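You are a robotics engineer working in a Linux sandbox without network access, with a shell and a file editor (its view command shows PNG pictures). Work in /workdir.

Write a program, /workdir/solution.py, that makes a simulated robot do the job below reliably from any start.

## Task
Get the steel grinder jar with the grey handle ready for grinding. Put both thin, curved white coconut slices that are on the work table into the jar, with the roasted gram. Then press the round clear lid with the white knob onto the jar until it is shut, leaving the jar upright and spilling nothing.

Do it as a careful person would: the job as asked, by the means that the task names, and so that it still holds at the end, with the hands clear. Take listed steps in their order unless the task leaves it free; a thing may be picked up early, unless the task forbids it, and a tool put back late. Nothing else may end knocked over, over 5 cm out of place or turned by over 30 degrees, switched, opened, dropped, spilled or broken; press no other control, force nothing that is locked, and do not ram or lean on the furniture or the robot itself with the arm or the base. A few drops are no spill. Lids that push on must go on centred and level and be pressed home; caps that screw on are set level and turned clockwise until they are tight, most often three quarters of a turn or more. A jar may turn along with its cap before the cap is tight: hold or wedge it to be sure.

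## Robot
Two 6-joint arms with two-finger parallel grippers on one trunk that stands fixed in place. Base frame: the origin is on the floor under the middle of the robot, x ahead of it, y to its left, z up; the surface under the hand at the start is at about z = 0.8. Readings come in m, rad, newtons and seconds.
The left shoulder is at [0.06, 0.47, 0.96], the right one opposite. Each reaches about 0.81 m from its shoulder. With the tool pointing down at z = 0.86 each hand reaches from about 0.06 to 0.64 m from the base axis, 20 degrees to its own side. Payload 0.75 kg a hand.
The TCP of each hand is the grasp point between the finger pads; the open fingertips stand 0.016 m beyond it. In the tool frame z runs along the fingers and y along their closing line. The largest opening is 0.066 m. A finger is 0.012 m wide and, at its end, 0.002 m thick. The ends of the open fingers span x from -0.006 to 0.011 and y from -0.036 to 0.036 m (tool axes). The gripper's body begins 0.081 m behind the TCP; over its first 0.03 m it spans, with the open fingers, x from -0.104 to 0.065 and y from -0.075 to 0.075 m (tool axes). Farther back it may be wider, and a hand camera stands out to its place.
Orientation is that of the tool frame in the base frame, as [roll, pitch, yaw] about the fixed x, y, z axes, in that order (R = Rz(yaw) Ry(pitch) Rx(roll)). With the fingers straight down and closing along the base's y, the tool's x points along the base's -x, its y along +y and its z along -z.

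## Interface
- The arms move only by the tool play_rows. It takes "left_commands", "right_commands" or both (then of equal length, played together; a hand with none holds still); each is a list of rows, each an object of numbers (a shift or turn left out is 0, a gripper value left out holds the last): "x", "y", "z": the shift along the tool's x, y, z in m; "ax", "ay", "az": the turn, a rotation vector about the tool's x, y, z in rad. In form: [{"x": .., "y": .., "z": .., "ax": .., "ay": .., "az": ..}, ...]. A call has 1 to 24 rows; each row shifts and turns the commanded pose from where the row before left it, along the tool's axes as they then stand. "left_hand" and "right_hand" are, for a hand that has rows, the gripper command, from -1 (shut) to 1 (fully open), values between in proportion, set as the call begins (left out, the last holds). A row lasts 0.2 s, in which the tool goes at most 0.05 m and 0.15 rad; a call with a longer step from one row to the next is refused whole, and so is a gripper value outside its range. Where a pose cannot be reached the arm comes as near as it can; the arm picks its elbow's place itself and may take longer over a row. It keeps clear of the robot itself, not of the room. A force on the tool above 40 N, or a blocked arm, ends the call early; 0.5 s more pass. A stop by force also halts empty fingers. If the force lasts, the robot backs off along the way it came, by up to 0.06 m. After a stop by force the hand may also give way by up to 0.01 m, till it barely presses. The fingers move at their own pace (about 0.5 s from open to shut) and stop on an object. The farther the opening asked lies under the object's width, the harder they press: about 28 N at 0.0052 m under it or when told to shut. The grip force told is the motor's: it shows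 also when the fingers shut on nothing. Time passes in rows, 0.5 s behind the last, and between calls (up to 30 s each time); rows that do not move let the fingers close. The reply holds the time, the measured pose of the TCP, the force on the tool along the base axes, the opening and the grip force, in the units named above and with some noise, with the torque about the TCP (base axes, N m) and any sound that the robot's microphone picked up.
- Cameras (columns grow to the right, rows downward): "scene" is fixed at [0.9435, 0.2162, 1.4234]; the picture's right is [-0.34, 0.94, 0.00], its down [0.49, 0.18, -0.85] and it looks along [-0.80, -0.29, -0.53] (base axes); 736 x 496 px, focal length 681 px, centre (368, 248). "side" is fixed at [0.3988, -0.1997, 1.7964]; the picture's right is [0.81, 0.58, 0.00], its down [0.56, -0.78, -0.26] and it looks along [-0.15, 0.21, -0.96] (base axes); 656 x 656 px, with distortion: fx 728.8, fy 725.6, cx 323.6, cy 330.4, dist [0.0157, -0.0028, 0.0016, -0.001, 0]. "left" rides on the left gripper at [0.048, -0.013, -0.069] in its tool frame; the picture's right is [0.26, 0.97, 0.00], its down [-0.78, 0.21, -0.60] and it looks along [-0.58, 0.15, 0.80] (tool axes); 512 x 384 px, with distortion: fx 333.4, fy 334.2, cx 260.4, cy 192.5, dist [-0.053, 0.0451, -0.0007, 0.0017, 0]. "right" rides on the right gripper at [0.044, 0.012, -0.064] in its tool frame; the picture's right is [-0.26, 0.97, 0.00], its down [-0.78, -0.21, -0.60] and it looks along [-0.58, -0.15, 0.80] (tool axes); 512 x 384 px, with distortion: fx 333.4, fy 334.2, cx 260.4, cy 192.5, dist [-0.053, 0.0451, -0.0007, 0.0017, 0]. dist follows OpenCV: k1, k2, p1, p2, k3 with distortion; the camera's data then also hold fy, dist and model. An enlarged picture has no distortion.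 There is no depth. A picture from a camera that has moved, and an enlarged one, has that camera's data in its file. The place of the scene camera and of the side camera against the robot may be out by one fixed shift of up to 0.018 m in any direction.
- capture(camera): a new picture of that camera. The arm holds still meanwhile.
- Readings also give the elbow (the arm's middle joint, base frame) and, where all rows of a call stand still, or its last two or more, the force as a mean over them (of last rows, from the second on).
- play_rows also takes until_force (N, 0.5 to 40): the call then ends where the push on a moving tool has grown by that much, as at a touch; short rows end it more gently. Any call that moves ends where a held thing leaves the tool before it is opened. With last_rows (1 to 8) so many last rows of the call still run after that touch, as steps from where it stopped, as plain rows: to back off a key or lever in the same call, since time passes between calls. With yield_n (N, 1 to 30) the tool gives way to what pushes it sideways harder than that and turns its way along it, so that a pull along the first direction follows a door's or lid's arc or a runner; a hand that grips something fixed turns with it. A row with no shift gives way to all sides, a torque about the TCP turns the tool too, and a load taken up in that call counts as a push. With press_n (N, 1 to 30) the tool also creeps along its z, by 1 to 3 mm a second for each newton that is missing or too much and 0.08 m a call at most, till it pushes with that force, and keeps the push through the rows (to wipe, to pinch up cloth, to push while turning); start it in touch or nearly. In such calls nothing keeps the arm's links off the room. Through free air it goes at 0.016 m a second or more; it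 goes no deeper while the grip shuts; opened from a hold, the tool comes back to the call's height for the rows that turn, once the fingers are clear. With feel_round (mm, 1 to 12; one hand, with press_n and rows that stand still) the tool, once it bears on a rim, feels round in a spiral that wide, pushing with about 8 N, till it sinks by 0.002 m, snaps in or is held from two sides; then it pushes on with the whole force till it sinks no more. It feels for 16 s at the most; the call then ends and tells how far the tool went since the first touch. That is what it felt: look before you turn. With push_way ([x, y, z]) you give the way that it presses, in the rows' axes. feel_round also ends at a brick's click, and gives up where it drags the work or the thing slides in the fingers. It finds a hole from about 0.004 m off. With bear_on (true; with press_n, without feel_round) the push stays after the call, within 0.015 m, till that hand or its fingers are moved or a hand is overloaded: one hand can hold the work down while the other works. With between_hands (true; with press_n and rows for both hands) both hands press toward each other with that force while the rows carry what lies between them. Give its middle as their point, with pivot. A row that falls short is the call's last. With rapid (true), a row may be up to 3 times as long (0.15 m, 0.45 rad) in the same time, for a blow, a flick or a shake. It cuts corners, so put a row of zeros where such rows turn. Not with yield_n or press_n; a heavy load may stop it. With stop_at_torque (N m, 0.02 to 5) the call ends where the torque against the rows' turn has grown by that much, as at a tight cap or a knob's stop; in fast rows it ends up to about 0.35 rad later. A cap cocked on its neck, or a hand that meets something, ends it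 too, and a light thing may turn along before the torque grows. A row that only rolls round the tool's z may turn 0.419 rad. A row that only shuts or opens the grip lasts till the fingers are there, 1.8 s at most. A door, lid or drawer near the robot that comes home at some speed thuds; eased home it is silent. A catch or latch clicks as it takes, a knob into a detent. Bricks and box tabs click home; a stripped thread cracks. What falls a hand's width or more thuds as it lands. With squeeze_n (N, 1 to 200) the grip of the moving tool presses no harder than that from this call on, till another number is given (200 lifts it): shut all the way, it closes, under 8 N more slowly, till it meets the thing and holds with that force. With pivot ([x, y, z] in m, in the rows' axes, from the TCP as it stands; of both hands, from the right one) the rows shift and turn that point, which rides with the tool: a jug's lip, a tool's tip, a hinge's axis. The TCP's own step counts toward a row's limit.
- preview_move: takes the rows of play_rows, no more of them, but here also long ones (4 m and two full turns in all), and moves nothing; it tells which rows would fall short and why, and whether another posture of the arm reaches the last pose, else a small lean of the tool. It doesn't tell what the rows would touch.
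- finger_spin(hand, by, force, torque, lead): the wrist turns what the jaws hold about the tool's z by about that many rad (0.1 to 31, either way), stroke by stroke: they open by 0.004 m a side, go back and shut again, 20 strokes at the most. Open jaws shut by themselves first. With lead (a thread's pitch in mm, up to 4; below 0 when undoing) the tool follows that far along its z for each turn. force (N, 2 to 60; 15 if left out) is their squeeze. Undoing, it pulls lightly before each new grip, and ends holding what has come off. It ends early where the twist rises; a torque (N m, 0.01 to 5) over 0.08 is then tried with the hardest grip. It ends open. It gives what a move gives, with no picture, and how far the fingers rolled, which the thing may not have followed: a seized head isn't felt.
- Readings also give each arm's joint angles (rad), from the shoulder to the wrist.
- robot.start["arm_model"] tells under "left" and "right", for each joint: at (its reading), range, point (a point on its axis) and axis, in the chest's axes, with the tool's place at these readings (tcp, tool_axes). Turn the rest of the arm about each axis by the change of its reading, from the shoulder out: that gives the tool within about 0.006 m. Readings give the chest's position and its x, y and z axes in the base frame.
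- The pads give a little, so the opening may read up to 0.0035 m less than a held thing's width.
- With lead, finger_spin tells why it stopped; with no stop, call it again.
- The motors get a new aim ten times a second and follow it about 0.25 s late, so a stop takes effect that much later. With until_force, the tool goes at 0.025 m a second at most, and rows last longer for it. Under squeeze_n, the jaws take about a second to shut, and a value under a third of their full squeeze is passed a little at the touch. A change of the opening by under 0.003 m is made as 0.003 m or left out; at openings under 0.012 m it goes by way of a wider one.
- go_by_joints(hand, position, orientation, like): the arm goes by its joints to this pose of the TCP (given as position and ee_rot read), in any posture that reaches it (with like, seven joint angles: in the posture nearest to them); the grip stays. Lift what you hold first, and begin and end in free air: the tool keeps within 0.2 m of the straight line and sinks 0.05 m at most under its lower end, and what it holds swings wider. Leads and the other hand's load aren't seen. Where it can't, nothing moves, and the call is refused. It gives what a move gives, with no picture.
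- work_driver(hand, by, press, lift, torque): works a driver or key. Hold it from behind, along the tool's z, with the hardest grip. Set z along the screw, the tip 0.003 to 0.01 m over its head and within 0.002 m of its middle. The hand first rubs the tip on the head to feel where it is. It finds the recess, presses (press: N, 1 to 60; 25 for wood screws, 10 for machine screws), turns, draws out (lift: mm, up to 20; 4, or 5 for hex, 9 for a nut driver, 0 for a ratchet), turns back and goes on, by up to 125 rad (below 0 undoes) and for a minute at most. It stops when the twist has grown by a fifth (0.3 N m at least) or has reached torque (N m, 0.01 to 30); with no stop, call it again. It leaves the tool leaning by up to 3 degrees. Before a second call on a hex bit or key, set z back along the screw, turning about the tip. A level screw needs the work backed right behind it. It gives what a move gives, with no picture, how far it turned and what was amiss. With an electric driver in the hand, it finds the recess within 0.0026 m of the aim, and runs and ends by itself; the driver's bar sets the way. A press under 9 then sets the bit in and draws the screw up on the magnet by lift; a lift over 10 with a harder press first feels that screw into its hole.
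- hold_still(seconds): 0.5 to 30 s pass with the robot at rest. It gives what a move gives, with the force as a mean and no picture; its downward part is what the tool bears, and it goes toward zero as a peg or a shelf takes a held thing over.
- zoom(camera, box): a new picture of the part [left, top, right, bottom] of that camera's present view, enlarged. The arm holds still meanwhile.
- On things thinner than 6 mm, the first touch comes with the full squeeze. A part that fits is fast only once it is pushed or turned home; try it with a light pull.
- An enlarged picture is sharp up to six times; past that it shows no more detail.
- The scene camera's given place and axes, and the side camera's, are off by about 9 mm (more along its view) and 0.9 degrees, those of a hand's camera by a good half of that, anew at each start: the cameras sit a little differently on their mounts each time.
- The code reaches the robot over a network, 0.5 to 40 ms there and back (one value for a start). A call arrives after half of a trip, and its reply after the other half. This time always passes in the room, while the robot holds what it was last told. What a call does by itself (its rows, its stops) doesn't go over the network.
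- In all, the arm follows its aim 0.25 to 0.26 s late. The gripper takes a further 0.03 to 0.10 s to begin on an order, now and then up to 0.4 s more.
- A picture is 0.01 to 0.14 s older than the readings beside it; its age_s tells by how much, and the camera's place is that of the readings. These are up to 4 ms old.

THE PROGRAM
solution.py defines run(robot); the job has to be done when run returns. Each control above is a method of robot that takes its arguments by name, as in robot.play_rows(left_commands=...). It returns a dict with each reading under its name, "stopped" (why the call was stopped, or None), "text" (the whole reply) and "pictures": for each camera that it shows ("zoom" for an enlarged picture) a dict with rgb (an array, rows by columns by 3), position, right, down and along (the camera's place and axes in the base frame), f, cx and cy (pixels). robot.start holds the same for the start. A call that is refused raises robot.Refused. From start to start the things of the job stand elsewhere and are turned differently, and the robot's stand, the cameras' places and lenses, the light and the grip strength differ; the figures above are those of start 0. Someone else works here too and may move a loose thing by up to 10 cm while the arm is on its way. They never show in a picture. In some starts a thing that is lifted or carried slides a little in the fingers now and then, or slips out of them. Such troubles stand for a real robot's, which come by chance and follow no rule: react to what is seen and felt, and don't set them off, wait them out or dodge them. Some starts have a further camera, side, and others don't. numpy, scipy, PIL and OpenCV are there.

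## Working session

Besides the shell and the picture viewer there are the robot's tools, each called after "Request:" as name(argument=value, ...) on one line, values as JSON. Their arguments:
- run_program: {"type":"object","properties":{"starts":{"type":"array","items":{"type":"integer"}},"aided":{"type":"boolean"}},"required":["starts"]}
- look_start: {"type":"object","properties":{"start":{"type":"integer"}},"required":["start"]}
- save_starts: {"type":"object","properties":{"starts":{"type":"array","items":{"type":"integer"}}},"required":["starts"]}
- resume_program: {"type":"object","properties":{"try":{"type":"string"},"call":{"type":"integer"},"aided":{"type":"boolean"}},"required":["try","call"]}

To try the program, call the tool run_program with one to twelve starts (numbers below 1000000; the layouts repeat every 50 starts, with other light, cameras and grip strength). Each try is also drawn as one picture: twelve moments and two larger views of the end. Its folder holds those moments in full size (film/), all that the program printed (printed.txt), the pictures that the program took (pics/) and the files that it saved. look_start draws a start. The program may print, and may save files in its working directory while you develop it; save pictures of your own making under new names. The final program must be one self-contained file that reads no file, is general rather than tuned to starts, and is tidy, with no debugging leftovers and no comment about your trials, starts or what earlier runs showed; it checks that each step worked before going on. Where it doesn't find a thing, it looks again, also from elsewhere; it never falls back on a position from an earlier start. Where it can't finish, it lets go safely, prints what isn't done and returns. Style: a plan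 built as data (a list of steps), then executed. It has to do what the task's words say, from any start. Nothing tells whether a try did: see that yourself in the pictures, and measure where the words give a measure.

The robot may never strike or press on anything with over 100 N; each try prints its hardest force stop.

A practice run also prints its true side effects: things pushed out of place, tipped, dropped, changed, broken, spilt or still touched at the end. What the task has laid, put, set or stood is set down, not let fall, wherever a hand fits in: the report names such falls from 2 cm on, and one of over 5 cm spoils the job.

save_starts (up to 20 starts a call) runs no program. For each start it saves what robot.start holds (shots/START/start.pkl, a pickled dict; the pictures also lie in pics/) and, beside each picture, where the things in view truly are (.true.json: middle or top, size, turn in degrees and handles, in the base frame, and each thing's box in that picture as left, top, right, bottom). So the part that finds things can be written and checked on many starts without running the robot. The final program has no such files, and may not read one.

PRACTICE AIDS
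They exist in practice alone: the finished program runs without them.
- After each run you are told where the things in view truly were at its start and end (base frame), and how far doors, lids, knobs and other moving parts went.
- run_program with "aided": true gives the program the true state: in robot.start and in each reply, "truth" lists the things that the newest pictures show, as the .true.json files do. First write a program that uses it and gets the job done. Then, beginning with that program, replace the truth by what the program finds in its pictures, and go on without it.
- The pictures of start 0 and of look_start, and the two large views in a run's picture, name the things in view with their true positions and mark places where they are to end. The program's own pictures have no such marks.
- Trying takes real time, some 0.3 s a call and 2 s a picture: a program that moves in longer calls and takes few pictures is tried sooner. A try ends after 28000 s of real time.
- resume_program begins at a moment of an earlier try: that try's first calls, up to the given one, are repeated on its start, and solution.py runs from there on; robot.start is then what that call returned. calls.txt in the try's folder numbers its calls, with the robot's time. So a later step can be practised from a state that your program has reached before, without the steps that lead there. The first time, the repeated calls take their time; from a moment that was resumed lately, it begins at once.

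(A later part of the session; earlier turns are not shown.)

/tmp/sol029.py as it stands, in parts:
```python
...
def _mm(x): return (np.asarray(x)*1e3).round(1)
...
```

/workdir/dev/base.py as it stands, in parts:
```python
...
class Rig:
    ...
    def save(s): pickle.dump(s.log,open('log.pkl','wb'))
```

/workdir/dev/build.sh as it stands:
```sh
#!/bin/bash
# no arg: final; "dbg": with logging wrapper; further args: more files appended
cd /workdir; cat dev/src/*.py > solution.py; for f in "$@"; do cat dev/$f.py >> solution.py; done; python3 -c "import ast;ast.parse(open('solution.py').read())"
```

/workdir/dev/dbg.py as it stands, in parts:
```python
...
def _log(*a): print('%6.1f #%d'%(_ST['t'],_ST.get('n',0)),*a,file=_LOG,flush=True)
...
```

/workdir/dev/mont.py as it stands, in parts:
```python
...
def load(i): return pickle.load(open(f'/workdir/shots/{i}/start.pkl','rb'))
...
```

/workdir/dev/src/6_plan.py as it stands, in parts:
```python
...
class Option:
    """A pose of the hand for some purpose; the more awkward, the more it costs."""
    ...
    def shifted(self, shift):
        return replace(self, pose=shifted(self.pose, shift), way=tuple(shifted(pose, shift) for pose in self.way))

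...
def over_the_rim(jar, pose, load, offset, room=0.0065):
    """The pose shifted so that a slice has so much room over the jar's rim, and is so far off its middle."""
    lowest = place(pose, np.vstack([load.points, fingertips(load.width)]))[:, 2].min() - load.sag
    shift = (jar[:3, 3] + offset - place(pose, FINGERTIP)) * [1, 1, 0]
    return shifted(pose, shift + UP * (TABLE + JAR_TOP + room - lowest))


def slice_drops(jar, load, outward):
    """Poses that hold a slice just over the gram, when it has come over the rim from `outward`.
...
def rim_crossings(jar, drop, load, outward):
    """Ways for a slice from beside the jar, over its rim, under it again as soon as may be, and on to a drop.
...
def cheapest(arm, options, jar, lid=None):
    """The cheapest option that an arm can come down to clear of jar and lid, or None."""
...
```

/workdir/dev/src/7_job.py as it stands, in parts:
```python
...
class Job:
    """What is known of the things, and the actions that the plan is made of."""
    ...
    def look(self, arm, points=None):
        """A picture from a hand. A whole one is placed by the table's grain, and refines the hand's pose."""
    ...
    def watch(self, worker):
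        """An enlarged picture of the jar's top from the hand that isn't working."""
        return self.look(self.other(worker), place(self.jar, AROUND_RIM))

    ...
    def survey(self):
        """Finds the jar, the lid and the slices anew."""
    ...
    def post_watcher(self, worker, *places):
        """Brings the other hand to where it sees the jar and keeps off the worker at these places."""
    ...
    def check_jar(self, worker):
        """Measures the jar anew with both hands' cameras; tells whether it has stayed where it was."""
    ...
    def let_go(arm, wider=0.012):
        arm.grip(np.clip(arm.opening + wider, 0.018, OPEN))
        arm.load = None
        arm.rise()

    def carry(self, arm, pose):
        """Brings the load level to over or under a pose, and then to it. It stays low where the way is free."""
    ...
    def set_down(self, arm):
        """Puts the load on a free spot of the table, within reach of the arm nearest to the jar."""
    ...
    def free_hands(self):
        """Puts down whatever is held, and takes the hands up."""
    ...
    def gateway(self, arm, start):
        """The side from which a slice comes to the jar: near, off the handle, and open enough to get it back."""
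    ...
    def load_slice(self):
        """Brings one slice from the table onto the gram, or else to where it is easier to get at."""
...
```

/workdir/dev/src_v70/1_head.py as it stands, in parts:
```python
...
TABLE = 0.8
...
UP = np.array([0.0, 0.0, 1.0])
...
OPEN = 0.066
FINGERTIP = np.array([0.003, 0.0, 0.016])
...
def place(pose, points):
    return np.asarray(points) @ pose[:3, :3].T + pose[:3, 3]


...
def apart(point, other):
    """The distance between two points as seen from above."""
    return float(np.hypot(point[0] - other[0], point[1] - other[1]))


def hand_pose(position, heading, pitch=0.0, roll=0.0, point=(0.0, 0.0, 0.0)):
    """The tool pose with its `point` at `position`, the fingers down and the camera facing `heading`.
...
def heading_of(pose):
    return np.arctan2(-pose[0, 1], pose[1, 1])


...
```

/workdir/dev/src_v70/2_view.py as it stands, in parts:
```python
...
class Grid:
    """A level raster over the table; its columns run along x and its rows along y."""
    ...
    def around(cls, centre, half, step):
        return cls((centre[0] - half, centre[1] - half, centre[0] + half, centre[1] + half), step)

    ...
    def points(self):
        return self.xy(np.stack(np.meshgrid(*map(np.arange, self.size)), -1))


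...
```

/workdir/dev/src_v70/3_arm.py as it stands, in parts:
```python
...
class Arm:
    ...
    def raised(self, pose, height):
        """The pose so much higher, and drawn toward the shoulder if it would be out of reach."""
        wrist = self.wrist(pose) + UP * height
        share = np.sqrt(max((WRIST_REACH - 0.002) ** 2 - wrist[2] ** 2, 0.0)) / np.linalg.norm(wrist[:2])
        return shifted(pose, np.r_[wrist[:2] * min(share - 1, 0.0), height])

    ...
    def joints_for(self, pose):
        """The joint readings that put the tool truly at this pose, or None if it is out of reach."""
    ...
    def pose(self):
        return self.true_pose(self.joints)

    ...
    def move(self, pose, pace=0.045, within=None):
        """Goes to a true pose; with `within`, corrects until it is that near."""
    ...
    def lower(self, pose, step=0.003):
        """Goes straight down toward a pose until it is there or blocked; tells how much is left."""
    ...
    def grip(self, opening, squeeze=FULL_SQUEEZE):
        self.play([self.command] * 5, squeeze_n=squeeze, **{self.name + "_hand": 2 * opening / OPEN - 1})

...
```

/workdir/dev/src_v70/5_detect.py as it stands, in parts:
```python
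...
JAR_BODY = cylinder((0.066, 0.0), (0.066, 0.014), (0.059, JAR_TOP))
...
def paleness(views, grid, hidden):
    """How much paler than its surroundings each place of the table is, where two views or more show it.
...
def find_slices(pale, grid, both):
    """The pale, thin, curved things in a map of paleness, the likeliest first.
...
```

Request:
run_program(starts=[100,101,102,103,104,105,106,107], aided=false)

```text
start 100: the program ran to its end; ended at 384 s after 222 calls; force stops 0; side effects: none; picture: runs/081_start100/film.png
truly, at the start (base frame, m): coconut slice middle [0.488, -0.195, 0.803], turned -31.0 degrees; grinder jar middle [0.295, 0.026, 0.856], turned 11.0 degrees; coconut slice middle [0.281, -0.123, 0.803], turned 107.0 degrees; lid latch middle [0.223, 0.012, 0.904], slid to 0.0 (shut 0.0, open 0.009); jar spindle middle [0.317, 0.03, 0.831], turned to -0.0 degrees (shut 0.0, open 360.0); grinder jar lid middle [0.39, 0.2, 0.823], turned -90.0 degrees
truly, at the end (base frame, m): coconut slice middle [0.317, 0.052, 0.858], turned -15.0 degrees; grinder jar middle [0.295, 0.025, 0.856], turned 11.0 degrees; coconut slice middle [0.302, 0.013, 0.86], turned 162.0 degrees; dough ball middle [0.549, -0.486, 0.816]; dough ball middle [0.555, -0.41, 0.816]; small steel plate middle [0.575, -0.45, 0.809], turned -90.0 degrees
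truly, parts that move: lid latch slides from 0 (shut) to 9 (open) mm: 0 at the start, 0 to 0 on the way, 0 at the end; jar spindle turns from 0 (shut) to 360 (open) degrees: -0 at the start, -0 to -0 on the way, 0 at the end
Done: both slices are in the jar and its lid is shut.

start 101: the program ran to its end; ended at 566 s after 308 calls; force stops 0; side effects: none; picture: runs/081_start101/film.png
truly, at the start (base frame, m): coconut slice middle [0.4, -0.024, 0.803], turned 178.0 degrees; grinder jar middle [0.386, 0.095, 0.856], turned -171.0 degrees; coconut slice middle [0.29, -0.095, 0.803], turned -27.0 degrees; lid latch middle [0.458, 0.106, 0.904], slid to 0.0 (shut 0.0, open 0.009); jar spindle middle [0.363, 0.091, 0.831], turned to -0.0 degrees (shut 0.0, open 360.0); grinder jar lid middle [0.39, 0.25, 0.823], turned -90.0 degrees; tablespoon middle [0.621, -0.095, 0.809], turned -101.0 degrees
truly, at the end (base frame, m): coconut slice middle [0.373, 0.097, 0.861], turned 91.0 degrees; grinder jar middle [0.384, 0.097, 0.856], turned -171.0 degrees; coconut slice middle [0.371, 0.107, 0.858], turned -12.0 degrees; dough ball middle [0.549, -0.436, 0.816]; dough ball middle [0.555, -0.36, 0.816]; small steel plate middle [0.575, -0.4, 0.809], turned -90.0 degrees
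truly, parts that move: lid latch slides from 0 (shut) to 9 (open) mm: 0 at the start, 0 to 0 on the way, 0 at the end; jar spindle turns from 0 (shut) to 360 (open) degrees: -0 at the start, -0 to -0 on the way, 0 at the end
Done: both slices are in the jar and its lid is shut.

start 102: the program ran to its end; ended at 796 s after 422 calls; force stops 0; side effects: none; picture: runs/081_start102/film.png
truly, at the start (base frame, m): coconut slice middle [0.428, -0.155, 0.803], turned -58.0 degrees; grinder jar middle [0.387, 0.001, 0.856], turned 178.0 degrees; coconut slice middle [0.305, -0.11, 0.803], turned -114.0 degrees; lid latch middle [0.46, -0.002, 0.904], slid to 0.0 (shut 0.0, open 0.009); jar spindle middle [0.364, 0.002, 0.831], turned to -0.0 degrees (shut 0.0, open 360.0); grinder jar lid middle [0.39, 0.15, 0.823], turned -90.0 degrees
truly, at the end (base frame, m): coconut slice middle [0.376, 0.035, 0.902], turned -13.0 degrees; grinder jar middle [0.386, 0.003, 0.856], turned 177.0 degrees; coconut slice middle [0.357, -0.005, 0.849], turned 149.0 degrees; kitchen scale tare button middle [0.517, 0.656, 0.819], slid to -0.0 (shut 0.0, open 0.002); dough ball middle [0.549, -0.536, 0.816]; steel bowl middle [0.565, 0.5, 0.828], turned -90.0 degrees; dough ball middle [0.555, -0.46, 0.816]; small steel plate middle [0.575, -0.5, 0.809], turned -90.0 degrees
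truly, parts that move: lid latch slides from 0 (shut) to 9 (open) mm: 0 at the start, 0 to 0 on the way, 0 at the end; jar spindle turns from 0 (shut) to 360 (open) degrees: -0 at the start, -0 to -0 on the way, 0 at the end; kitchen scale tare button slides from 0 (shut) to 2 (open) mm: -0 at the start, -0 to -0 on the way, -0 at the end; pulse button slides from 0 (shut) to 4 (open) mm: -0 at the start, -0 to -0 on the way, -0 at the end; speed dial turns from 0 (shut) to 135 (open) degrees: 0 at the start, 0 to 0 on the way, 0 at the end; drive coupler turns from 0 (shut) to 360 (open) degrees: -0 at the start, -0 to -0 on the way, -0 at the end
put the second slice into the jar: the right arm was stopped in row 3 (right hand): the held thing left the tool; the commanded pose is now the measured one
Done: both slices are in the jar and its lid is shut.

start 103: the program ran to its end; ended at 399 s after 219 calls; force stops 0; side effects: none; picture: runs/081_start103/film.png
truly, at the start (base frame, m): coconut slice middle [0.434, -0.074, 0.803], turned -121.0 degrees; grinder jar middle [0.346, 0.043, 0.856], turned -177.0 degrees; coconut slice middle [0.372, -0.153, 0.803], turned 51.0 degrees; lid latch middle [0.419, 0.046, 0.904], slid to 0.0 (shut 0.0, open 0.009); jar spindle middle [0.323, 0.042, 0.831], turned to -0.0 degrees (shut 0.0, open 360.0); grinder jar lid middle [0.44, 0.2, 0.823], turned -90.0 degrees
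truly, at the end (base frame, m): coconut slice middle [0.323, 0.068, 0.85], turned -24.0 degrees; grinder jar middle [0.345, 0.043, 0.856], turned -177.0 degrees; coconut slice middle [0.321, 0.036, 0.859], turned 162.0 degrees; dough ball middle [0.599, -0.486, 0.816]; steel bowl middle [0.615, 0.55, 0.828], turned -90.0 degrees; dough ball middle [0.605, -0.41, 0.816]
truly, parts that move: lid latch slides from 0 (shut) to 9 (open) mm: 0 at the start, 0 to 0 on the way, 0 at the end; jar spindle turns from 0 (shut) to 360 (open) degrees: -0 at the start, -0 to -0 on the way, -0 at the end; pulse button slides from 0 (shut) to 4 (open) mm: -0 at the start, -0 to -0 on the way, -0 at the end; speed dial turns from 0 (shut) to 135 (open) degrees: 0 at the start, 0 to 0 on the way, 0 at the end; kitchen scale tare button slides from 0 (shut) to 2 (open) mm: -0 at the start, -0 to -0 on the way, -0 at the end
Done: both slices are in the jar and its lid is shut.

start 104: the program ran to its end; ended at 665 s after 345 calls; force stops 0; side effects: none; picture: runs/081_start104/film.png
truly, at the start (base frame, m): coconut slice middle [0.469, -0.041, 0.803], turned -49.0 degrees; grinder jar middle [0.291, 0.013, 0.856], turned 177.0 degrees; coconut slice middle [0.25, -0.143, 0.803], turned -125.0 degrees; lid latch middle [0.364, 0.009, 0.904], slid to 0.0 (shut 0.0, open 0.009); jar spindle middle [0.268, 0.014, 0.831], turned to -0.0 degrees (shut 0.0, open 360.0); grinder jar lid middle [0.39, 0.2, 0.823], turned -90.0 degrees
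truly, at the end (base frame, m): coconut slice middle [0.267, 0.009, 0.861], turned -36.0 degrees; grinder jar middle [0.29, 0.013, 0.856], turned 177.0 degrees; coconut slice middle [0.29, 0.009, 0.858], turned -83.0 degrees; dough ball middle [0.549, -0.486, 0.816]; dough ball middle [0.555, -0.41, 0.816]; steel bowl middle [0.565, 0.55, 0.828], turned -90.0 degrees; small steel plate middle [0.575, -0.45, 0.809], turned -90.0 degrees; kitchen scale tare button middle [0.517, 0.705, 0.819], slid to -0.0 (shut 0.0, open 0.002); dough ball middle [0.614, -0.451, 0.817]
truly, parts that move: lid latch slides from 0 (shut) to 9 (open) mm: 0 at the start, 0 to 0 on the way, 0 at the end; jar spindle turns from 0 (shut) to 360 (open) degrees: -0 at the start, -0 to -0 on the way, 0 at the end; pulse button slides from 0 (shut) to 4 (open) mm: -0 at the start, -0 to -0 on the way, -0 at the end; kitchen scale tare button slides from 0 (shut) to 2 (open) mm: -0 at the start, -0 to -0 on the way, -0 at the end; speed dial turns from 0 (shut) to 135 (open) degrees: 0 at the start, 0 to 0 on the way, 0 at the end
put the first slice into the jar: the right arm was stopped in row 6 (right hand): the held thing left the tool; the commanded pose is now the measured one
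Done: both slices are in the jar and its lid is shut.

start 105: the program ran to its end; ended at 406 s after 227 calls; force stops 0; side effects: coconut slice was let fall 2 cm into its place; picture: runs/081_start105/film.png
truly, at the start (base frame, m): coconut slice middle [0.478, -0.08, 0.803], turned 108.0 degrees; grinder jar middle [0.383, 0.1, 0.856], turned 180.0 degrees; coconut slice middle [0.42, -0.163, 0.803], turned -75.0 degrees; lid latch middle [0.456, 0.1, 0.904], slid to 0.0 (shut 0.0, open 0.009); jar spindle middle [0.36, 0.1, 0.831], turned to -0.0 degrees (shut 0.0, open 360.0); grinder jar lid middle [0.44, 0.25, 0.823], turned -90.0 degrees
truly, at the end (base frame, m): coconut slice middle [0.35, 0.12, 0.859], turned 34.0 degrees; grinder jar middle [0.382, 0.102, 0.856], turned 179.0 degrees; coconut slice middle [0.376, 0.129, 0.857], turned 109.0 degrees; dough ball middle [0.599, -0.436, 0.816]; grinder jar lid middle [0.359, 0.102, 0.922], turned -106.0 degrees
truly, parts that move: lid latch slides from 0 (shut) to 9 (open) mm: 0 at the start, 0 to 0 on the way, 0 at the end; jar spindle turns from 0 (shut) to 360 (open) degrees: -0 at the start, -0 to -0 on the way, 0 at the end
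Done: both slices are in the jar and its lid is shut.

start 106: the program ran to its end; ended at 430 s after 259 calls; force stops 0; side effects: none; picture: runs/081_start106/film.png
truly, at the start (base frame, m): coconut slice middle [0.444, -0.089, 0.803], turned -71.0 degrees; grinder jar middle [0.383, 0.05, 0.856], turned 180.0 degrees; coconut slice middle [0.284, -0.122, 0.803], turned -26.0 degrees; lid latch middle [0.456, 0.05, 0.904], slid to 0.0 (shut 0.0, open 0.009); jar spindle middle [0.36, 0.05, 0.831], turned to -0.0 degrees (shut 0.0, open 360.0); grinder jar lid middle [0.44, 0.2, 0.823], turned -90.0 degrees
truly, at the end (base frame, m): coconut slice middle [0.364, 0.073, 0.858], turned -39.0 degrees; grinder jar middle [0.379, 0.054, 0.856], turned 179.0 degrees; coconut slice middle [0.35, 0.042, 0.859], turned -22.0 degrees; dough ball middle [0.599, -0.486, 0.816]; dough ball middle [0.605, -0.41, 0.816]
truly, parts that move: lid latch slides from 0 (shut) to 9 (open) mm: 0 at the start, 0 to 0 on the way, 0 at the end; jar spindle turns from 0 (shut) to 360 (open) degrees: -0 at the start, -0 to -0 on the way, -0 at the end
Done: both slices are in the jar and its lid is shut.

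start 107: the program ran to its end; ended at 553 s after 304 calls; force stops 0; side effects: coconut was dropped, not set down; coconut slice was let fall 5 cm into its place; picture: runs/081_start107/film.png
truly, at the start (base frame, m): coconut slice middle [0.358, -0.285, 0.803], turned 119.0 degrees; grinder jar middle [0.356, -0.056, 0.856], turned -61.0 degrees; coconut slice middle [0.253, -0.26, 0.803], turned -8.0 degrees; lid latch middle [0.32, 0.008, 0.904], slid to 0.0 (shut 0.0, open 0.009); jar spindle middle [0.367, -0.076, 0.831], turned to -0.0 degrees (shut 0.0, open 360.0); grinder jar lid middle [0.39, 0.15, 0.823], turned -90.0 degrees; dough ball middle [0.555, -0.46, 0.816]; dough ball middle [0.549, -0.536, 0.816]; small steel plate middle [0.575, -0.5, 0.809], turned -90.0 degrees; tablespoon middle [0.621, -0.195, 0.809], turned -101.0 degrees; dough ball middle [0.614, -0.501, 0.817]; measuring cup middle [0.7, -0.37, 0.817], turned -98.0 degrees
truly, at the end (base frame, m): coconut slice middle [0.399, -0.088, 0.858], turned 77.0 degrees; grinder jar middle [0.358, -0.058, 0.856], turned -60.0 degrees; coconut slice middle [0.37, -0.084, 0.86], turned -147.0 degrees; dough ball middle [0.549, -0.536, 0.816]; steel bowl middle [0.565, 0.5, 0.828], turned -90.0 degrees; dough ball middle [0.555, -0.46, 0.816]; small steel plate middle [0.575, -0.5, 0.809], turned -90.0 degrees; dough ball middle [0.614, -0.501, 0.817]
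truly, parts that move: lid latch slides from 0 (shut) to 9 (open) mm: 0 at the start, 0 to 0 on the way, 0 at the end; jar spindle turns from 0 (shut) to 360 (open) degrees: -0 at the start, -0 to -0 on the way, 0 at the end; speed dial turns from 0 (shut) to 135 (open) degrees: 0 at the start, 0 to 0 on the way, 0 at the end
put the first slice into the jar: the right arm was stopped in row 3 (right hand): the held thing left the tool; the commanded pose is now the measured one
Done: both slices are in the jar and its lid is shut.
```

```bash
cd /workdir
cat dev/ends.py; ls runs/081_start107 runs/081_start107/pics | head -60; grep -n "" runs/081_start107/calls.txt | sed -n '60,130p' | cut -c1-220
```

```text
import sys,glob,numpy as np,cv2
from PIL import Image
cols=[]
for r in sys.argv[1:]:
    a=np.array(Image.open(sorted(glob.glob(f'runs/{r}/film/*.png'))[-1]).convert('RGB'))
    z=np.array(Image.open(sorted(glob.glob(f'runs/{r}/pics/*_zoom.png'),key=lambda p:int(p.split('/')[-1].split('_')[0]))[-1]).convert('RGB'))
    a=cv2.resize(a,(400,270),interpolation=cv2.INTER_AREA); z=cv2.resize(z,(400,300),interpolation=cv2.INTER_AREA)
    cv2.putText(a,r,(5,18),0,.6,(255,255,0),2); cols.append(np.vstack([a,z]))
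n=(len(cols)+1)//2; cols+=[cols[0]*0]*(2*n-len(cols))
Image.fromarray(np.vstack([np.hstack(cols[:n]),np.hstack(cols[n:])])).save('dev/a.png')
runs/081_start107:
calls.txt
film
film.png
pics
printed.txt
solution.py

runs/081_start107/pics:
000_left.json
000_left.png
000_right.json
000_right.png
000_scene.json
000_scene.png
000_side.json
000_side.png
005_left.json
005_left.png
007_left.json
007_left.png
011_left.json
011_left.png
014_left.json
014_left.png
017_left.json
017_left.png
023_left.json
023_left.png
031_right.json
031_right.png
033_right.json
033_right.png
037_right.json
037_right.png
040_right.json
040_right.png
043_right.json
043_right.png
049_right.json
049_right.png
056_left.json
056_left.png
062_right.json
062_right.png
063_zoom.json
063_zoom.png
066_right.json
066_right.png
106_right.json
106_right.png
107_zoom.json
107_zoom.png
129_left.json
129_left.png
131_left.json
131_left.png
135_left.json
135_left.png
137_left.json
60:60 138.2 s play_rows
61:61 144.5 s play_rows
62:62 146.0 s play_rows
63:63 147.3 s play_rows
64:64 148.6 s play_rows
65:65 149.8 s play_rows
66:66 150.7 s play_rows
67:67 151.6 s play_rows
68:68 152.5 s play_rows
69:69 153.5 s play_rows
70:70 154.4 s play_rows
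71:71 155.3 s play_rows
72:72 156.2 s play_rows
73:73 157.4 s play_rows
74:74 158.9 s play_rows
75:75 160.4 s play_rows
76:76 162.9 s play_rows
77:77 164.4 s play_rows
78:78 165.4 s play_rows
79:79 168.5 s play_rows
80:80 173.8 s play_rows
81:81 177.7 s play_rows
82:82 180.1 s play_rows
83:83 180.1 s capture
84:84 180.2 s zoom
85:85 181.8 s play_rows
86:86 183.1 s play_rows
87:87 184.4 s play_rows
88:88 185.7 s play_rows
89:89 186.8 s play_rows
90:90 188.0 s play_rows
91:91 189.3 s play_rows
92:92 190.4 s play_rows
93:93 192.1 s play_rows
94:94 193.6 s play_rows
95:95 195.1 s play_rows
96:96 196.8 s play_rows
97:97 198.3 s play_rows
98:98 199.8 s play_rows
99:99 205.2 s play_rows
100:100 205.9 s play_rows
101:101 207.4 s play_rows
102:102 211.7 s play_rows
103:103 211.8 s capture
104:104 214.7 s play_rows
105:105 214.7 s capture
106:106 220.4 s play_rows
107:107 223.5 s play_rows
108:108 223.5 s capture
109:109 226.5 s play_rows
110:110 226.5 s capture
111:111 232.1 s play_rows
112:112 232.1 s capture
113:113 237.7 s play_rows
114:114 243.0 s play_rows
115:115 246.3 s play_rows
116:116 246.3 s capture
117:117 251.9 s play_rows
118:118 256.0 s play_rows
119:119 257.7 s play_rows
120:120 263.0 s play_rows
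121:121 263.0 s capture
122:122 265.8 s play_rows
123:123 265.8 s capture
124:124 271.5 s play_rows
125:125 274.6 s play_rows
126:126 274.6 s capture
127:127 277.6 s play_rows
128:128 277.6 s capture
129:129 283.2 s play_rows
130:130 283.2 s capture
```

View /workdir/runs/081_start102/film.png

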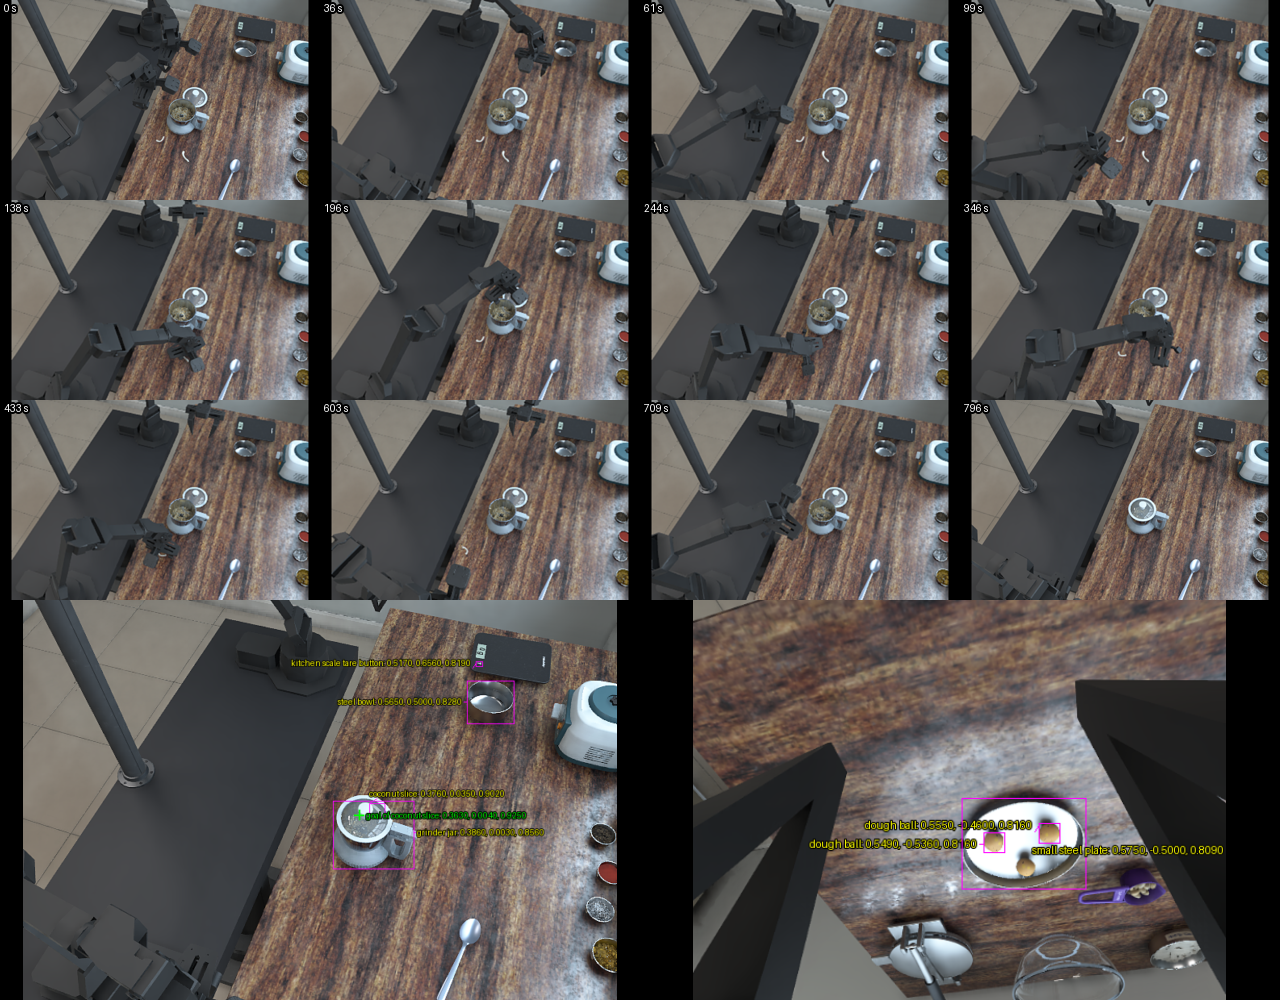

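```bash
cd /workdir && python3 - <<'E'
import glob,numpy as np,cv2
from PIL import Image
P=sorted(glob.glob('runs/081_start102/pics/*.png'),key=lambda p:int(p.split('/')[-1].split('_')[0]))
print([p.split('/')[-1] for p in P[-22:]])
Z=[p for p in P if 'zoom' in p]
sel=[p for p in P[-22:] if 'zoom' in p][:6]+P[-2:]
ims=[]
for p in sel:
    a=cv2.resize(np.array(Image.open(p).convert('RGB')),(400,340)); cv2.putText(a,p.split('/')[-1],(5,18),0,.6,(255,255,0),2); ims.append(a)
ims+=[ims[0]*0]*(8-len(ims))
Image.fromarray(np.vstack([np.hstack(ims[:4]),np.hstack(ims[4:8])])).save('dev/a.png')
E
cat > /tmp/peek.py <<'E'
def run(robot):
    s=robot.start
    print(s['text'])
    print([t for t in s['truth'] if 'coconut' in t['name'] or 'spindle' in t['name']])
E
cp /tmp/peek.py solution.py
```

```text
['371_zoom.png', '395_left.png', '399_right.png', '400_zoom.png', '401_zoom.png', '406_right.png', '411_left.png', '412_zoom.png', '415_left.png', '435_left.png', '436_zoom.png', '437_left.png', '438_zoom.png', '441_left.png', '442_zoom.png', '445_left.png', '446_zoom.png', '455_left.png', '456_zoom.png', '464_right.png', '467_left.png', '468_zoom.png']
```

View /workdir/dev/a.png

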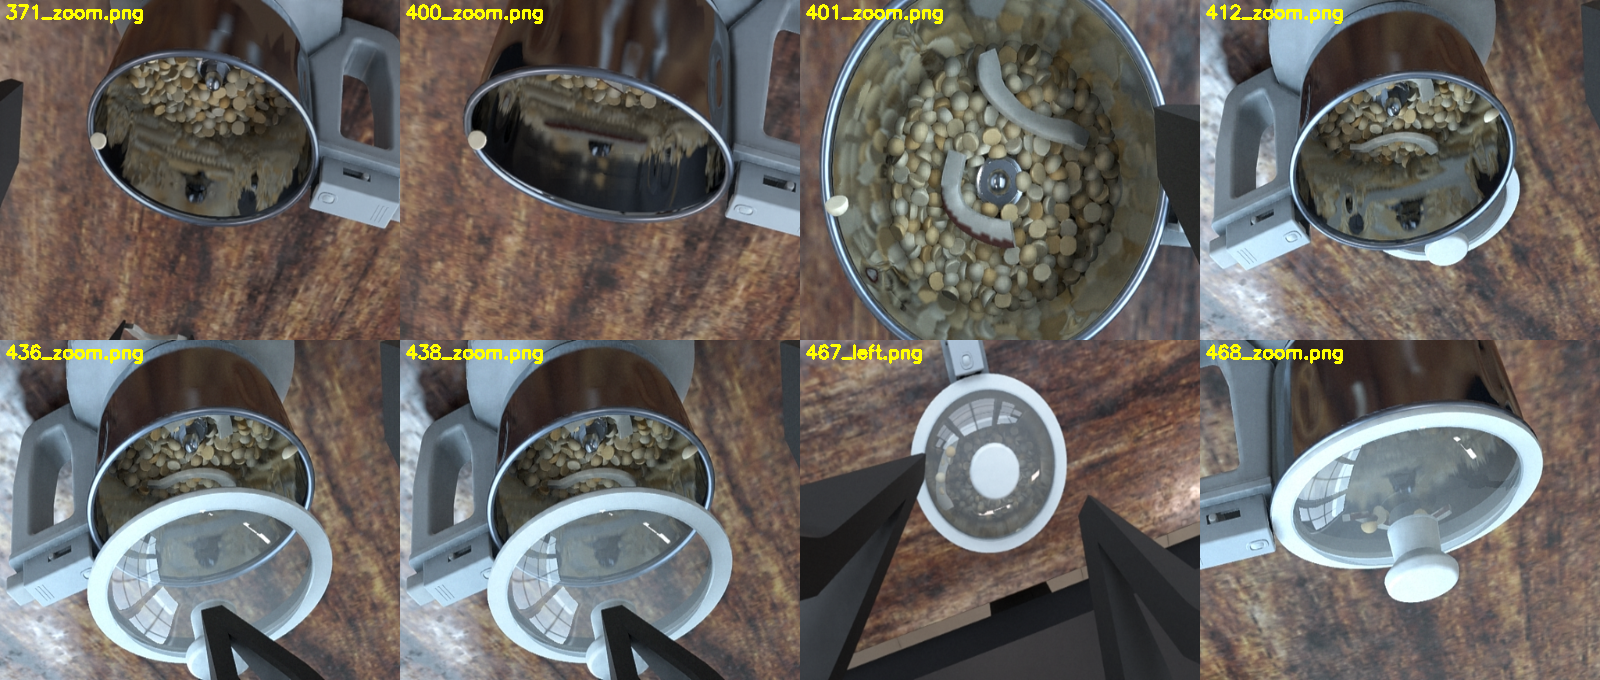

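Request:
resume_program(try="081_start107", call=92, aided=true)

```text
start 107: the program ran to its end; ended at 190 s after 0 calls; force stops 0; side effects: coconut is still touched; picture: runs/082_start107/film.png
truly, at the start (base frame, m): coconut slice middle [0.358, -0.285, 0.803], turned 119.0 degrees; grinder jar middle [0.356, -0.056, 0.856], turned -61.0 degrees; coconut slice middle [0.253, -0.26, 0.803], turned -8.0 degrees; lid latch middle [0.32, 0.008, 0.904], slid to 0.0 (shut 0.0, open 0.009); jar spindle middle [0.367, -0.076, 0.831], turned to -0.0 degrees (shut 0.0, open 360.0); grinder jar lid middle [0.39, 0.15, 0.823], turned -90.0 degrees; dough ball middle [0.555, -0.46, 0.816]; dough ball middle [0.549, -0.536, 0.816]; small steel plate middle [0.575, -0.5, 0.809], turned -90.0 degrees; tablespoon middle [0.621, -0.195, 0.809], turned -101.0 degrees; dough ball middle [0.614, -0.501, 0.817]; measuring cup middle [0.7, -0.37, 0.817], turned -98.0 degrees
truly, at the end (base frame, m): coconut slice middle [0.373, -0.128, 0.921], turned -1.0 degrees; grinder jar middle [0.356, -0.056, 0.856], turned -61.0 degrees; coconut slice middle [0.253, -0.26, 0.803], turned -8.0 degrees; jar spindle middle [0.367, -0.076, 0.831], turned to -0.0 degrees (shut 0.0, open 360.0); lid latch middle [0.32, 0.008, 0.904], slid to 0.0 (shut 0.0, open 0.009); tablespoon middle [0.621, -0.195, 0.809], turned -101.0 degrees; grinder jar lid middle [0.39, 0.15, 0.823], turned -90.0 degrees; measuring cup middle [0.7, -0.37, 0.817], turned -98.0 degrees; small steel plate middle [0.575, -0.5, 0.809], turned -90.0 degrees
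truly, parts that move: lid latch slides from 0 (shut) to 9 (open) mm: 0 at the start, 0 to 0 on the way, 0 at the end; jar spindle turns from 0 (shut) to 360 (open) degrees: -0 at the start, -0 to -0 on the way, -0 at the end; pulse button slides from 0 (shut) to 4 (open) mm: -0 at the start, -0 to -0 on the way, -0 at the end; speed dial turns from 0 (shut) to 135 (open) degrees: 0 at the start, 0 to 0 on the way, 0 at the end
t: 190.4
left_position: [0.2982, 0.1489, 1.1236]
left_ee_rot: [-3.109, 0.382, 1.78]
left_wrist_force: [-1.0, 0.5, 0.4]
left_ft_torque: [0.0, 0.01, 0.04]
left_gripper_width: 0.066
left_finger_force: 0.1
left_joint angles: [0.822, -0.063, 0.0, 1.48, 0.223, 1.414, -0.546]
left_elbow: [0.0881, 0.4401, 1.263]
right_position: [0.3691, -0.1309, 0.9325]
right_ee_rot: [3.103, -0.025, -3.14]
right_wrist_force: [-11.6, -14.3, -3.6]
right_ft_torque: [0.22, -0.29, 0.04]
right_gripper_width: 0.0067
right_finger_force: 12.3
right_joint angles: [0.812, 0.387, 0.0, 1.466, 0.047, 1.278, 0.796]
right_elbow: [0.176, -0.3482, 1.2149]
right joints allow a turn about the tool's z of: [2.269, -3.84]
chest position: [-0.0002, 0.0002, 0.9601]
chest axes: [[1.0, 0.0, 0.0], [0.0, 1.0, 0.0], [0.0, 0.0, 1.0]]
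[{'name': 'coconut slice', 'centre': [0.373, -0.128, 0.921], 'size': [0.052, 0.018, 0.01], 'yaw': -1.0, 'tilt': 12, 'foot_top_z': [0.911, 0.93]}, {'name': 'coconut slice', 'centre': [0.253, -0.26, 0.803], 'size': [0.043, 0.024, 0.005], 'yaw': -8.0, 'tilt': 8, 'foot_top_z': [0.797, 0.808]}, {'name': 'jar spindle', 'centre': [0.367, -0.076, 0.831], 'moves': 'turns', 'axis': [0.0, 0.0, 1.0], 'pivot': [0.367, -0.076, 0.8], 'now': -0.0, 'shut_open': [0.0, 360.0]}]
```

```bash
cd /workdir
cat > dev/e30.py <<'E'

import random, json
_OUT=open('res.jsonl','w')
def _get(p): return [v for k,v in _ST['last'].items() if k.startswith(p)][0]
def _exp(robot):
    job=Job(robot); rnd=random.Random(int(robot.start['left_position'][0]*1e6)+5)
    K='coconut slice0.05'
    def bring(arm):
        outward=job.gateway(arm,arm.pose[:3,3]); first=True; home=arm.pose
        for low in (.003,.005,.007,.009):
            jar=job.jar
            drop=cheapest(arm,slice_drops(jar,arm.load,outward),jar,job.lid)
            c=drop and cheapest(arm,rim_crossings(jar,drop.pose,arm.load,outward),jar,job.lid)
            if c is None: return job.set_down(arm)
            if first: job.post_watcher(arm,arm.pose[:3,3],c.pose[:3,3]); job.carry(arm,c.pose); first=False; job.check_jar(arm); c=c.shifted((job.jar-jar)[:3,3])
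            inside=(place(c.way[0],FINGERTIP)-job.jar[:3,3])@outward+.003
            R=dict(n=_ST['n'],low=low*1e3,pitch=round(np.degrees(c.pitch)),roll=round(np.degrees(np.arcsin(c.pose[2,1]))),steps=[]); j0=_get('jar spindle')[0]
            b=arm.load.foot-arm.load.points.mean(0); R['trail']=round(np.degrees(np.arccos(np.clip(outward@c.pose[:3,:3]@b/np.linalg.norm(b),-1,1))))
            try:
                ds=np.arange(inside,.095,.011)[::-1]
                arm.move(over_the_rim(job.jar,c.pose,arm.load,.108*outward,.01-low),.012)
                for d in ds:
                    room=.0015+.11*(d-inside)-low
                    p=over_the_rim(job.jar,c.pose,arm.load,d*outward,room); arm.move(p,.012)
                    s=_get(K)
                    R['steps'].append((round(d*1e3),round((.007+room+(arm.pose-p)[2,3])*1e3,1),round(arm.opening*1e3,1),s[1],round((s[0][2]-place(arm.pose,FINGERTIP)[2])*1e3),round(s[0][2]*1e3)))
                arm.move(shifted(arm.pose,UP*.013),.012)
                job.watch(arm); R['jar']=_mm(_get('jar spindle')[0]-j0).tolist(); R['tilt']=_get(K)[1]
                R['out']=1
                arm.move(over_the_rim(job.jar,c.pose,arm.load,.12*outward,.008),.02); R['out']=2
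            finally: print(json.dumps(R),file=_OUT,flush=True)
            if np.abs(R['jar']).max()>1: break
        spot=_HOME[0]+[rnd.uniform(-.02,.02),rnd.uniform(-.02,.02),0]
        for _ in range(20):
            p=hand_pose(spot,heading_of(arm.pose)+rnd.uniform(-1.5,1.5),0,point=arm.load.foot)
            if cheapest(arm,[Option(0,p)],job.jar,job.lid): break
        job.carry(arm,arm.raised(p,.025)); arm.lower(shifted(p,UP*.003)); job.let_go(arm)
        views=[]; arm.grip(OPEN)
        for dx,dy in ((-.05,-.045),(-.05,.045),(-.11,0)):
            q=hand_pose([max(spot[0]+dx,.22),spot[1]+dy,1.0],0.0,np.radians(-15))
            if arm.joints_for(q) is not None: arm.move(q); views.append(job.look(arm))
        g=Grid.around(spot[:2],.07,.001)
        _NEXT[:]=[a for a in find_slices(paleness(views,g,(place(job.jar,JAR_BODY),)),g,False) if not a.tight]
    job.bring_slice=bring
    _HOME=[]; _NEXT=[]; others=[]
    while _ST['t']<1500:
        try:
            if not _NEXT:
                job.free_hands(); job.survey(); _NEXT[:]=[a for a in job.slices if not a.tight]; others=[a for a in job.slices if a.tight]
                if not _NEXT: break
            if not _HOME:
                homes=[np.array([job.table.near_edge+dx,y,TABLE]) for dx in (.15,.12,.18) for y in (-.17,-.22,-.27)]
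                _HOME.append(max(homes,key=lambda h:min(.1,apart(h,job.jar[:3,3])-.1,*[apart(h,a.middle) for a in others])))
            job.slices=_NEXT[:1]+others; del _NEXT[:]; job.tried=[]; job.load_slice()
        except Trouble as e: _log('trouble',e)
_run=_exp
_KEEP=False
_V=type('L',(list,),dict(append=lambda s,v:None,extend=lambda s,v:None))()
_fin=run
def run(robot):
    try: _fin(robot)
    except pickle.PicklingError: pass
E
dev/build.sh dbg e30
```

```text
(no output)
```

Request:
run_program(starts=[1,16,19,24,2,21], aided=true)

```text
start 1: the program ran to its end; ended at 1625 s after 985 calls; force stops 0; side effects: none; picture: runs/083_start1/film.png
truly, at the start (base frame, m): coconut slice middle [0.4, -0.024, 0.803], turned 178.0 degrees; grinder jar middle [0.386, 0.095, 0.856], turned -170.0 degrees; coconut slice middle [0.29, -0.095, 0.803], turned -27.0 degrees; lid latch middle [0.458, 0.106, 0.904], slid to 0.0 (shut 0.0, open 0.009); jar spindle middle [0.363, 0.091, 0.831], turned to -0.0 degrees (shut 0.0, open 360.0); grinder jar lid middle [0.39, 0.25, 0.823], turned -90.0 degrees; tablespoon middle [0.621, -0.095, 0.809], turned -101.0 degrees
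truly, at the end (base frame, m): coconut slice middle [0.366, -0.184, 0.803], turned 48.0 degrees; grinder jar middle [0.386, 0.093, 0.856], turned -170.0 degrees; coconut slice middle [0.29, -0.095, 0.803], turned -27.0 degrees; grinder jar lid middle [0.39, 0.25, 0.823], turned -90.0 degrees; lid latch middle [0.458, 0.105, 0.904], slid to 0.0 (shut 0.0, open 0.009); jar spindle middle [0.363, 0.089, 0.831], turned to 0.0 degrees (shut 0.0, open 360.0); dough ball middle [0.555, -0.36, 0.816]; tablespoon middle [0.621, -0.095, 0.809], turned -101.0 degrees; dough ball middle [0.549, -0.436, 0.816]; small steel plate middle [0.575, -0.4, 0.809], turned -90.0 degrees
truly, parts that move: lid latch slides from 0 (shut) to 9 (open) mm: 0 at the start, 0 to 0 on the way, 0 at the end; jar spindle turns from 0 (shut) to 360 (open) degrees: -0 at the start, -0 to -0 on the way, 0 at the end; kitchen scale tare button slides from 0 (shut) to 2 (open) mm: -0 at the start, -0 to -0 on the way, -0 at the end

start 16: the program ran to its end; ended at 653 s after 293 calls; force stops 1, the hardest at 40 N; side effects: coconut slice was let fall 5 cm into its place; picture: runs/083_start16/film.png
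truly, at the start (base frame, m): coconut slice middle [0.51, -0.063, 0.803], turned 2.0 degrees; grinder jar middle [0.282, 0.031, 0.856], turned 94.0 degrees; coconut slice middle [0.251, -0.197, 0.803], turned -10.0 degrees; lid latch middle [0.287, -0.042, 0.904], slid to 0.0 (shut 0.0, open 0.009); jar spindle middle [0.281, 0.054, 0.831], turned to -0.0 degrees (shut 0.0, open 360.0); grinder jar lid middle [0.39, 0.2, 0.823], turned -90.0 degrees
truly, at the end (base frame, m): coconut slice middle [0.315, 0.043, 0.858], turned 61.0 degrees; grinder jar middle [0.282, 0.031, 0.856], turned 94.0 degrees; coconut slice middle [0.251, -0.197, 0.803], turned -10.0 degrees; lid latch middle [0.287, -0.042, 0.904], slid to 0.0 (shut 0.0, open 0.009); jar spindle middle [0.281, 0.054, 0.831], turned to 0.0 degrees (shut 0.0, open 360.0); grinder jar lid middle [0.39, 0.2, 0.823], turned -90.0 degrees; dough ball middle [0.555, -0.41, 0.816]; dough ball middle [0.549, -0.486, 0.816]; tablespoon middle [0.621, -0.145, 0.809], turned -101.0 degrees
truly, parts that move: lid latch slides from 0 (shut) to 9 (open) mm: 0 at the start, 0 to 0 on the way, 0 at the end; jar spindle turns from 0 (shut) to 360 (open) degrees: -0 at the start, -0 to -0 on the way, 0 at the end; speed dial turns from 0 (shut) to 135 (open) degrees: 0 at the start, 0 to 0 on the way, 0 at the end; kitchen scale tare button slides from 0 (shut) to 2 (open) mm: -0 at the start, -0 to -0 on the way, -0 at the end

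start 19: the program ran to its end; ended at 1636 s after 950 calls; force stops 0; side effects: none; picture: runs/083_start19/film.png
truly, at the start (base frame, m): coconut slice middle [0.401, -0.132, 0.803], turned 94.0 degrees; grinder jar middle [0.34, 0.102, 0.856], turned 3.0 degrees; coconut slice middle [0.296, -0.12, 0.803], turned -69.0 degrees; lid latch middle [0.267, 0.099, 0.904], slid to 0.0 (shut 0.0, open 0.009); jar spindle middle [0.363, 0.103, 0.831], turned to -0.0 degrees (shut 0.0, open 360.0); grinder jar lid middle [0.39, 0.25, 0.823], turned -90.0 degrees
truly, at the end (base frame, m): coconut slice middle [0.372, -0.208, 0.803], turned 68.0 degrees; grinder jar middle [0.34, 0.102, 0.856], turned 3.0 degrees; coconut slice middle [0.296, -0.12, 0.803], turned -69.0 degrees; lid latch middle [0.267, 0.099, 0.904], slid to 0.0 (shut 0.0, open 0.009); grinder jar lid middle [0.39, 0.25, 0.823], turned -90.0 degrees; jar spindle middle [0.363, 0.103, 0.831], turned to -0.0 degrees (shut 0.0, open 360.0); dough ball middle [0.555, -0.36, 0.816]; dough ball middle [0.549, -0.436, 0.816]; small steel plate middle [0.575, -0.4, 0.809], turned -90.0 degrees; tablespoon middle [0.621, -0.095, 0.809], turned -101.0 degrees; dough ball middle [0.614, -0.401, 0.817]
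truly, parts that move: lid latch slides from 0 (shut) to 9 (open) mm: 0 at the start, 0 to 0 on the way, 0 at the end; jar spindle turns from 0 (shut) to 360 (open) degrees: -0 at the start, -0 to -0 on the way, -0 at the end

start 24: the program ran to its end; ended at 1585 s after 984 calls; force stops 0; side effects: none; picture: runs/083_start24/film.png
truly, at the start (base frame, m): coconut slice middle [0.49, -0.144, 0.803], turned -47.0 degrees; grinder jar middle [0.296, -0.022, 0.856], turned -88.0 degrees; coconut slice middle [0.27, -0.151, 0.803], turned -134.0 degrees; lid latch middle [0.294, 0.051, 0.904], slid to 0.0 (shut 0.0, open 0.009); jar spindle middle [0.297, -0.045, 0.831], turned to -0.0 degrees (shut 0.0, open 360.0); grinder jar lid middle [0.39, 0.15, 0.823], turned -90.0 degrees; tablespoon middle [0.621, -0.195, 0.809], turned -101.0 degrees
truly, at the end (base frame, m): coconut slice middle [0.343, -0.291, 0.803], turned 20.0 degrees; grinder jar middle [0.296, -0.022, 0.856], turned -88.0 degrees; coconut slice middle [0.27, -0.151, 0.803], turned -134.0 degrees; lid latch middle [0.294, 0.051, 0.904], slid to -0.0 (shut 0.0, open 0.009); jar spindle middle [0.297, -0.045, 0.831], turned to 0.0 degrees (shut 0.0, open 360.0); grinder jar lid middle [0.39, 0.15, 0.823], turned -90.0 degrees; dough ball middle [0.555, -0.46, 0.816]; dough ball middle [0.549, -0.536, 0.816]; tablespoon middle [0.621, -0.195, 0.809], turned -101.0 degrees; small steel plate middle [0.575, -0.5, 0.809], turned -90.0 degrees
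truly, parts that move: lid latch slides from 0 (shut) to 9 (open) mm: 0 at the start, 0 to 0 on the way, -0 at the end; jar spindle turns from 0 (shut) to 360 (open) degrees: -0 at the start, -0 to -0 on the way, 0 at the end; kitchen scale tare button slides from 0 (shut) to 2 (open) mm: -0 at the start, -0 to -0 on the way, -0 at the end; speed dial turns from 0 (shut) to 135 (open) degrees: 0 at the start, 0 to 0 on the way, 0 at the end

start 2: the program ran to its end; ended at 1614 s after 957 calls; force stops 0; side effects: none; picture: runs/083_start2/film.png
truly, at the start (base frame, m): coconut slice middle [0.428, -0.155, 0.803], turned -58.0 degrees; grinder jar middle [0.387, 0.001, 0.856], turned 178.0 degrees; coconut slice middle [0.305, -0.11, 0.803], turned -114.0 degrees; lid latch middle [0.46, -0.002, 0.904], slid to 0.0 (shut 0.0, open 0.009); jar spindle middle [0.364, 0.002, 0.831], turned to -0.0 degrees (shut 0.0, open 360.0); grinder jar lid middle [0.39, 0.15, 0.823], turned -90.0 degrees
truly, at the end (base frame, m): coconut slice middle [0.375, -0.226, 0.803], turned -126.0 degrees; grinder jar middle [0.387, 0.001, 0.856], turned 178.0 degrees; coconut slice middle [0.305, -0.11, 0.803], turned -114.0 degrees; jar spindle middle [0.364, 0.002, 0.831], turned to -0.0 degrees (shut 0.0, open 360.0); lid latch middle [0.46, -0.002, 0.904], slid to 0.0 (shut 0.0, open 0.009); grinder jar lid middle [0.39, 0.15, 0.823], turned -90.0 degrees; tablespoon middle [0.621, -0.195, 0.809], turned -101.0 degrees; dough ball middle [0.555, -0.46, 0.816]
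truly, parts that move: lid latch slides from 0 (shut) to 9 (open) mm: 0 at the start, 0 to 0 on the way, 0 at the end; jar spindle turns from 0 (shut) to 360 (open) degrees: -0 at the start, -0 to -0 on the way, -0 at the end

start 21: the program ran to its end; ended at 1589 s after 918 calls; force stops 0; side effects: none; picture: runs/083_start21/film.png
truly, at the start (base frame, m): coconut slice middle [0.413, -0.071, 0.803], turned 100.0 degrees; grinder jar middle [0.434, 0.107, 0.856], turned 179.0 degrees; coconut slice middle [0.316, -0.138, 0.803], turned -31.0 degrees; grinder jar lid middle [0.39, 0.25, 0.823], turned -90.0 degrees; lid latch middle [0.507, 0.105, 0.904], slid to 0.0 (shut 0.0, open 0.009); jar spindle middle [0.411, 0.108, 0.831], turned to -0.0 degrees (shut 0.0, open 360.0); tablespoon middle [0.621, -0.095, 0.809], turned -101.0 degrees
truly, at the end (base frame, m): coconut slice middle [0.366, -0.292, 0.803], turned 33.0 degrees; grinder jar middle [0.434, 0.107, 0.856], turned 179.0 degrees; coconut slice middle [0.316, -0.138, 0.803], turned -31.0 degrees; grinder jar lid middle [0.39, 0.25, 0.823], turned -90.0 degrees; lid latch middle [0.507, 0.105, 0.904], slid to 0.0 (shut 0.0, open 0.009); dough ball middle [0.555, -0.36, 0.816]; jar spindle middle [0.411, 0.108, 0.831], turned to -0.0 degrees (shut 0.0, open 360.0); dough ball middle [0.549, -0.436, 0.816]; small steel plate middle [0.575, -0.4, 0.809], turned -90.0 degrees; dough ball middle [0.614, -0.401, 0.817]
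truly, parts that move: lid latch slides from 0 (shut) to 9 (open) mm: 0 at the start, 0 to 0 on the way, 0 at the end; jar spindle turns from 0 (shut) to 360 (open) degrees: -0 at the start, -0 to -0 on the way, -0 at the end
```

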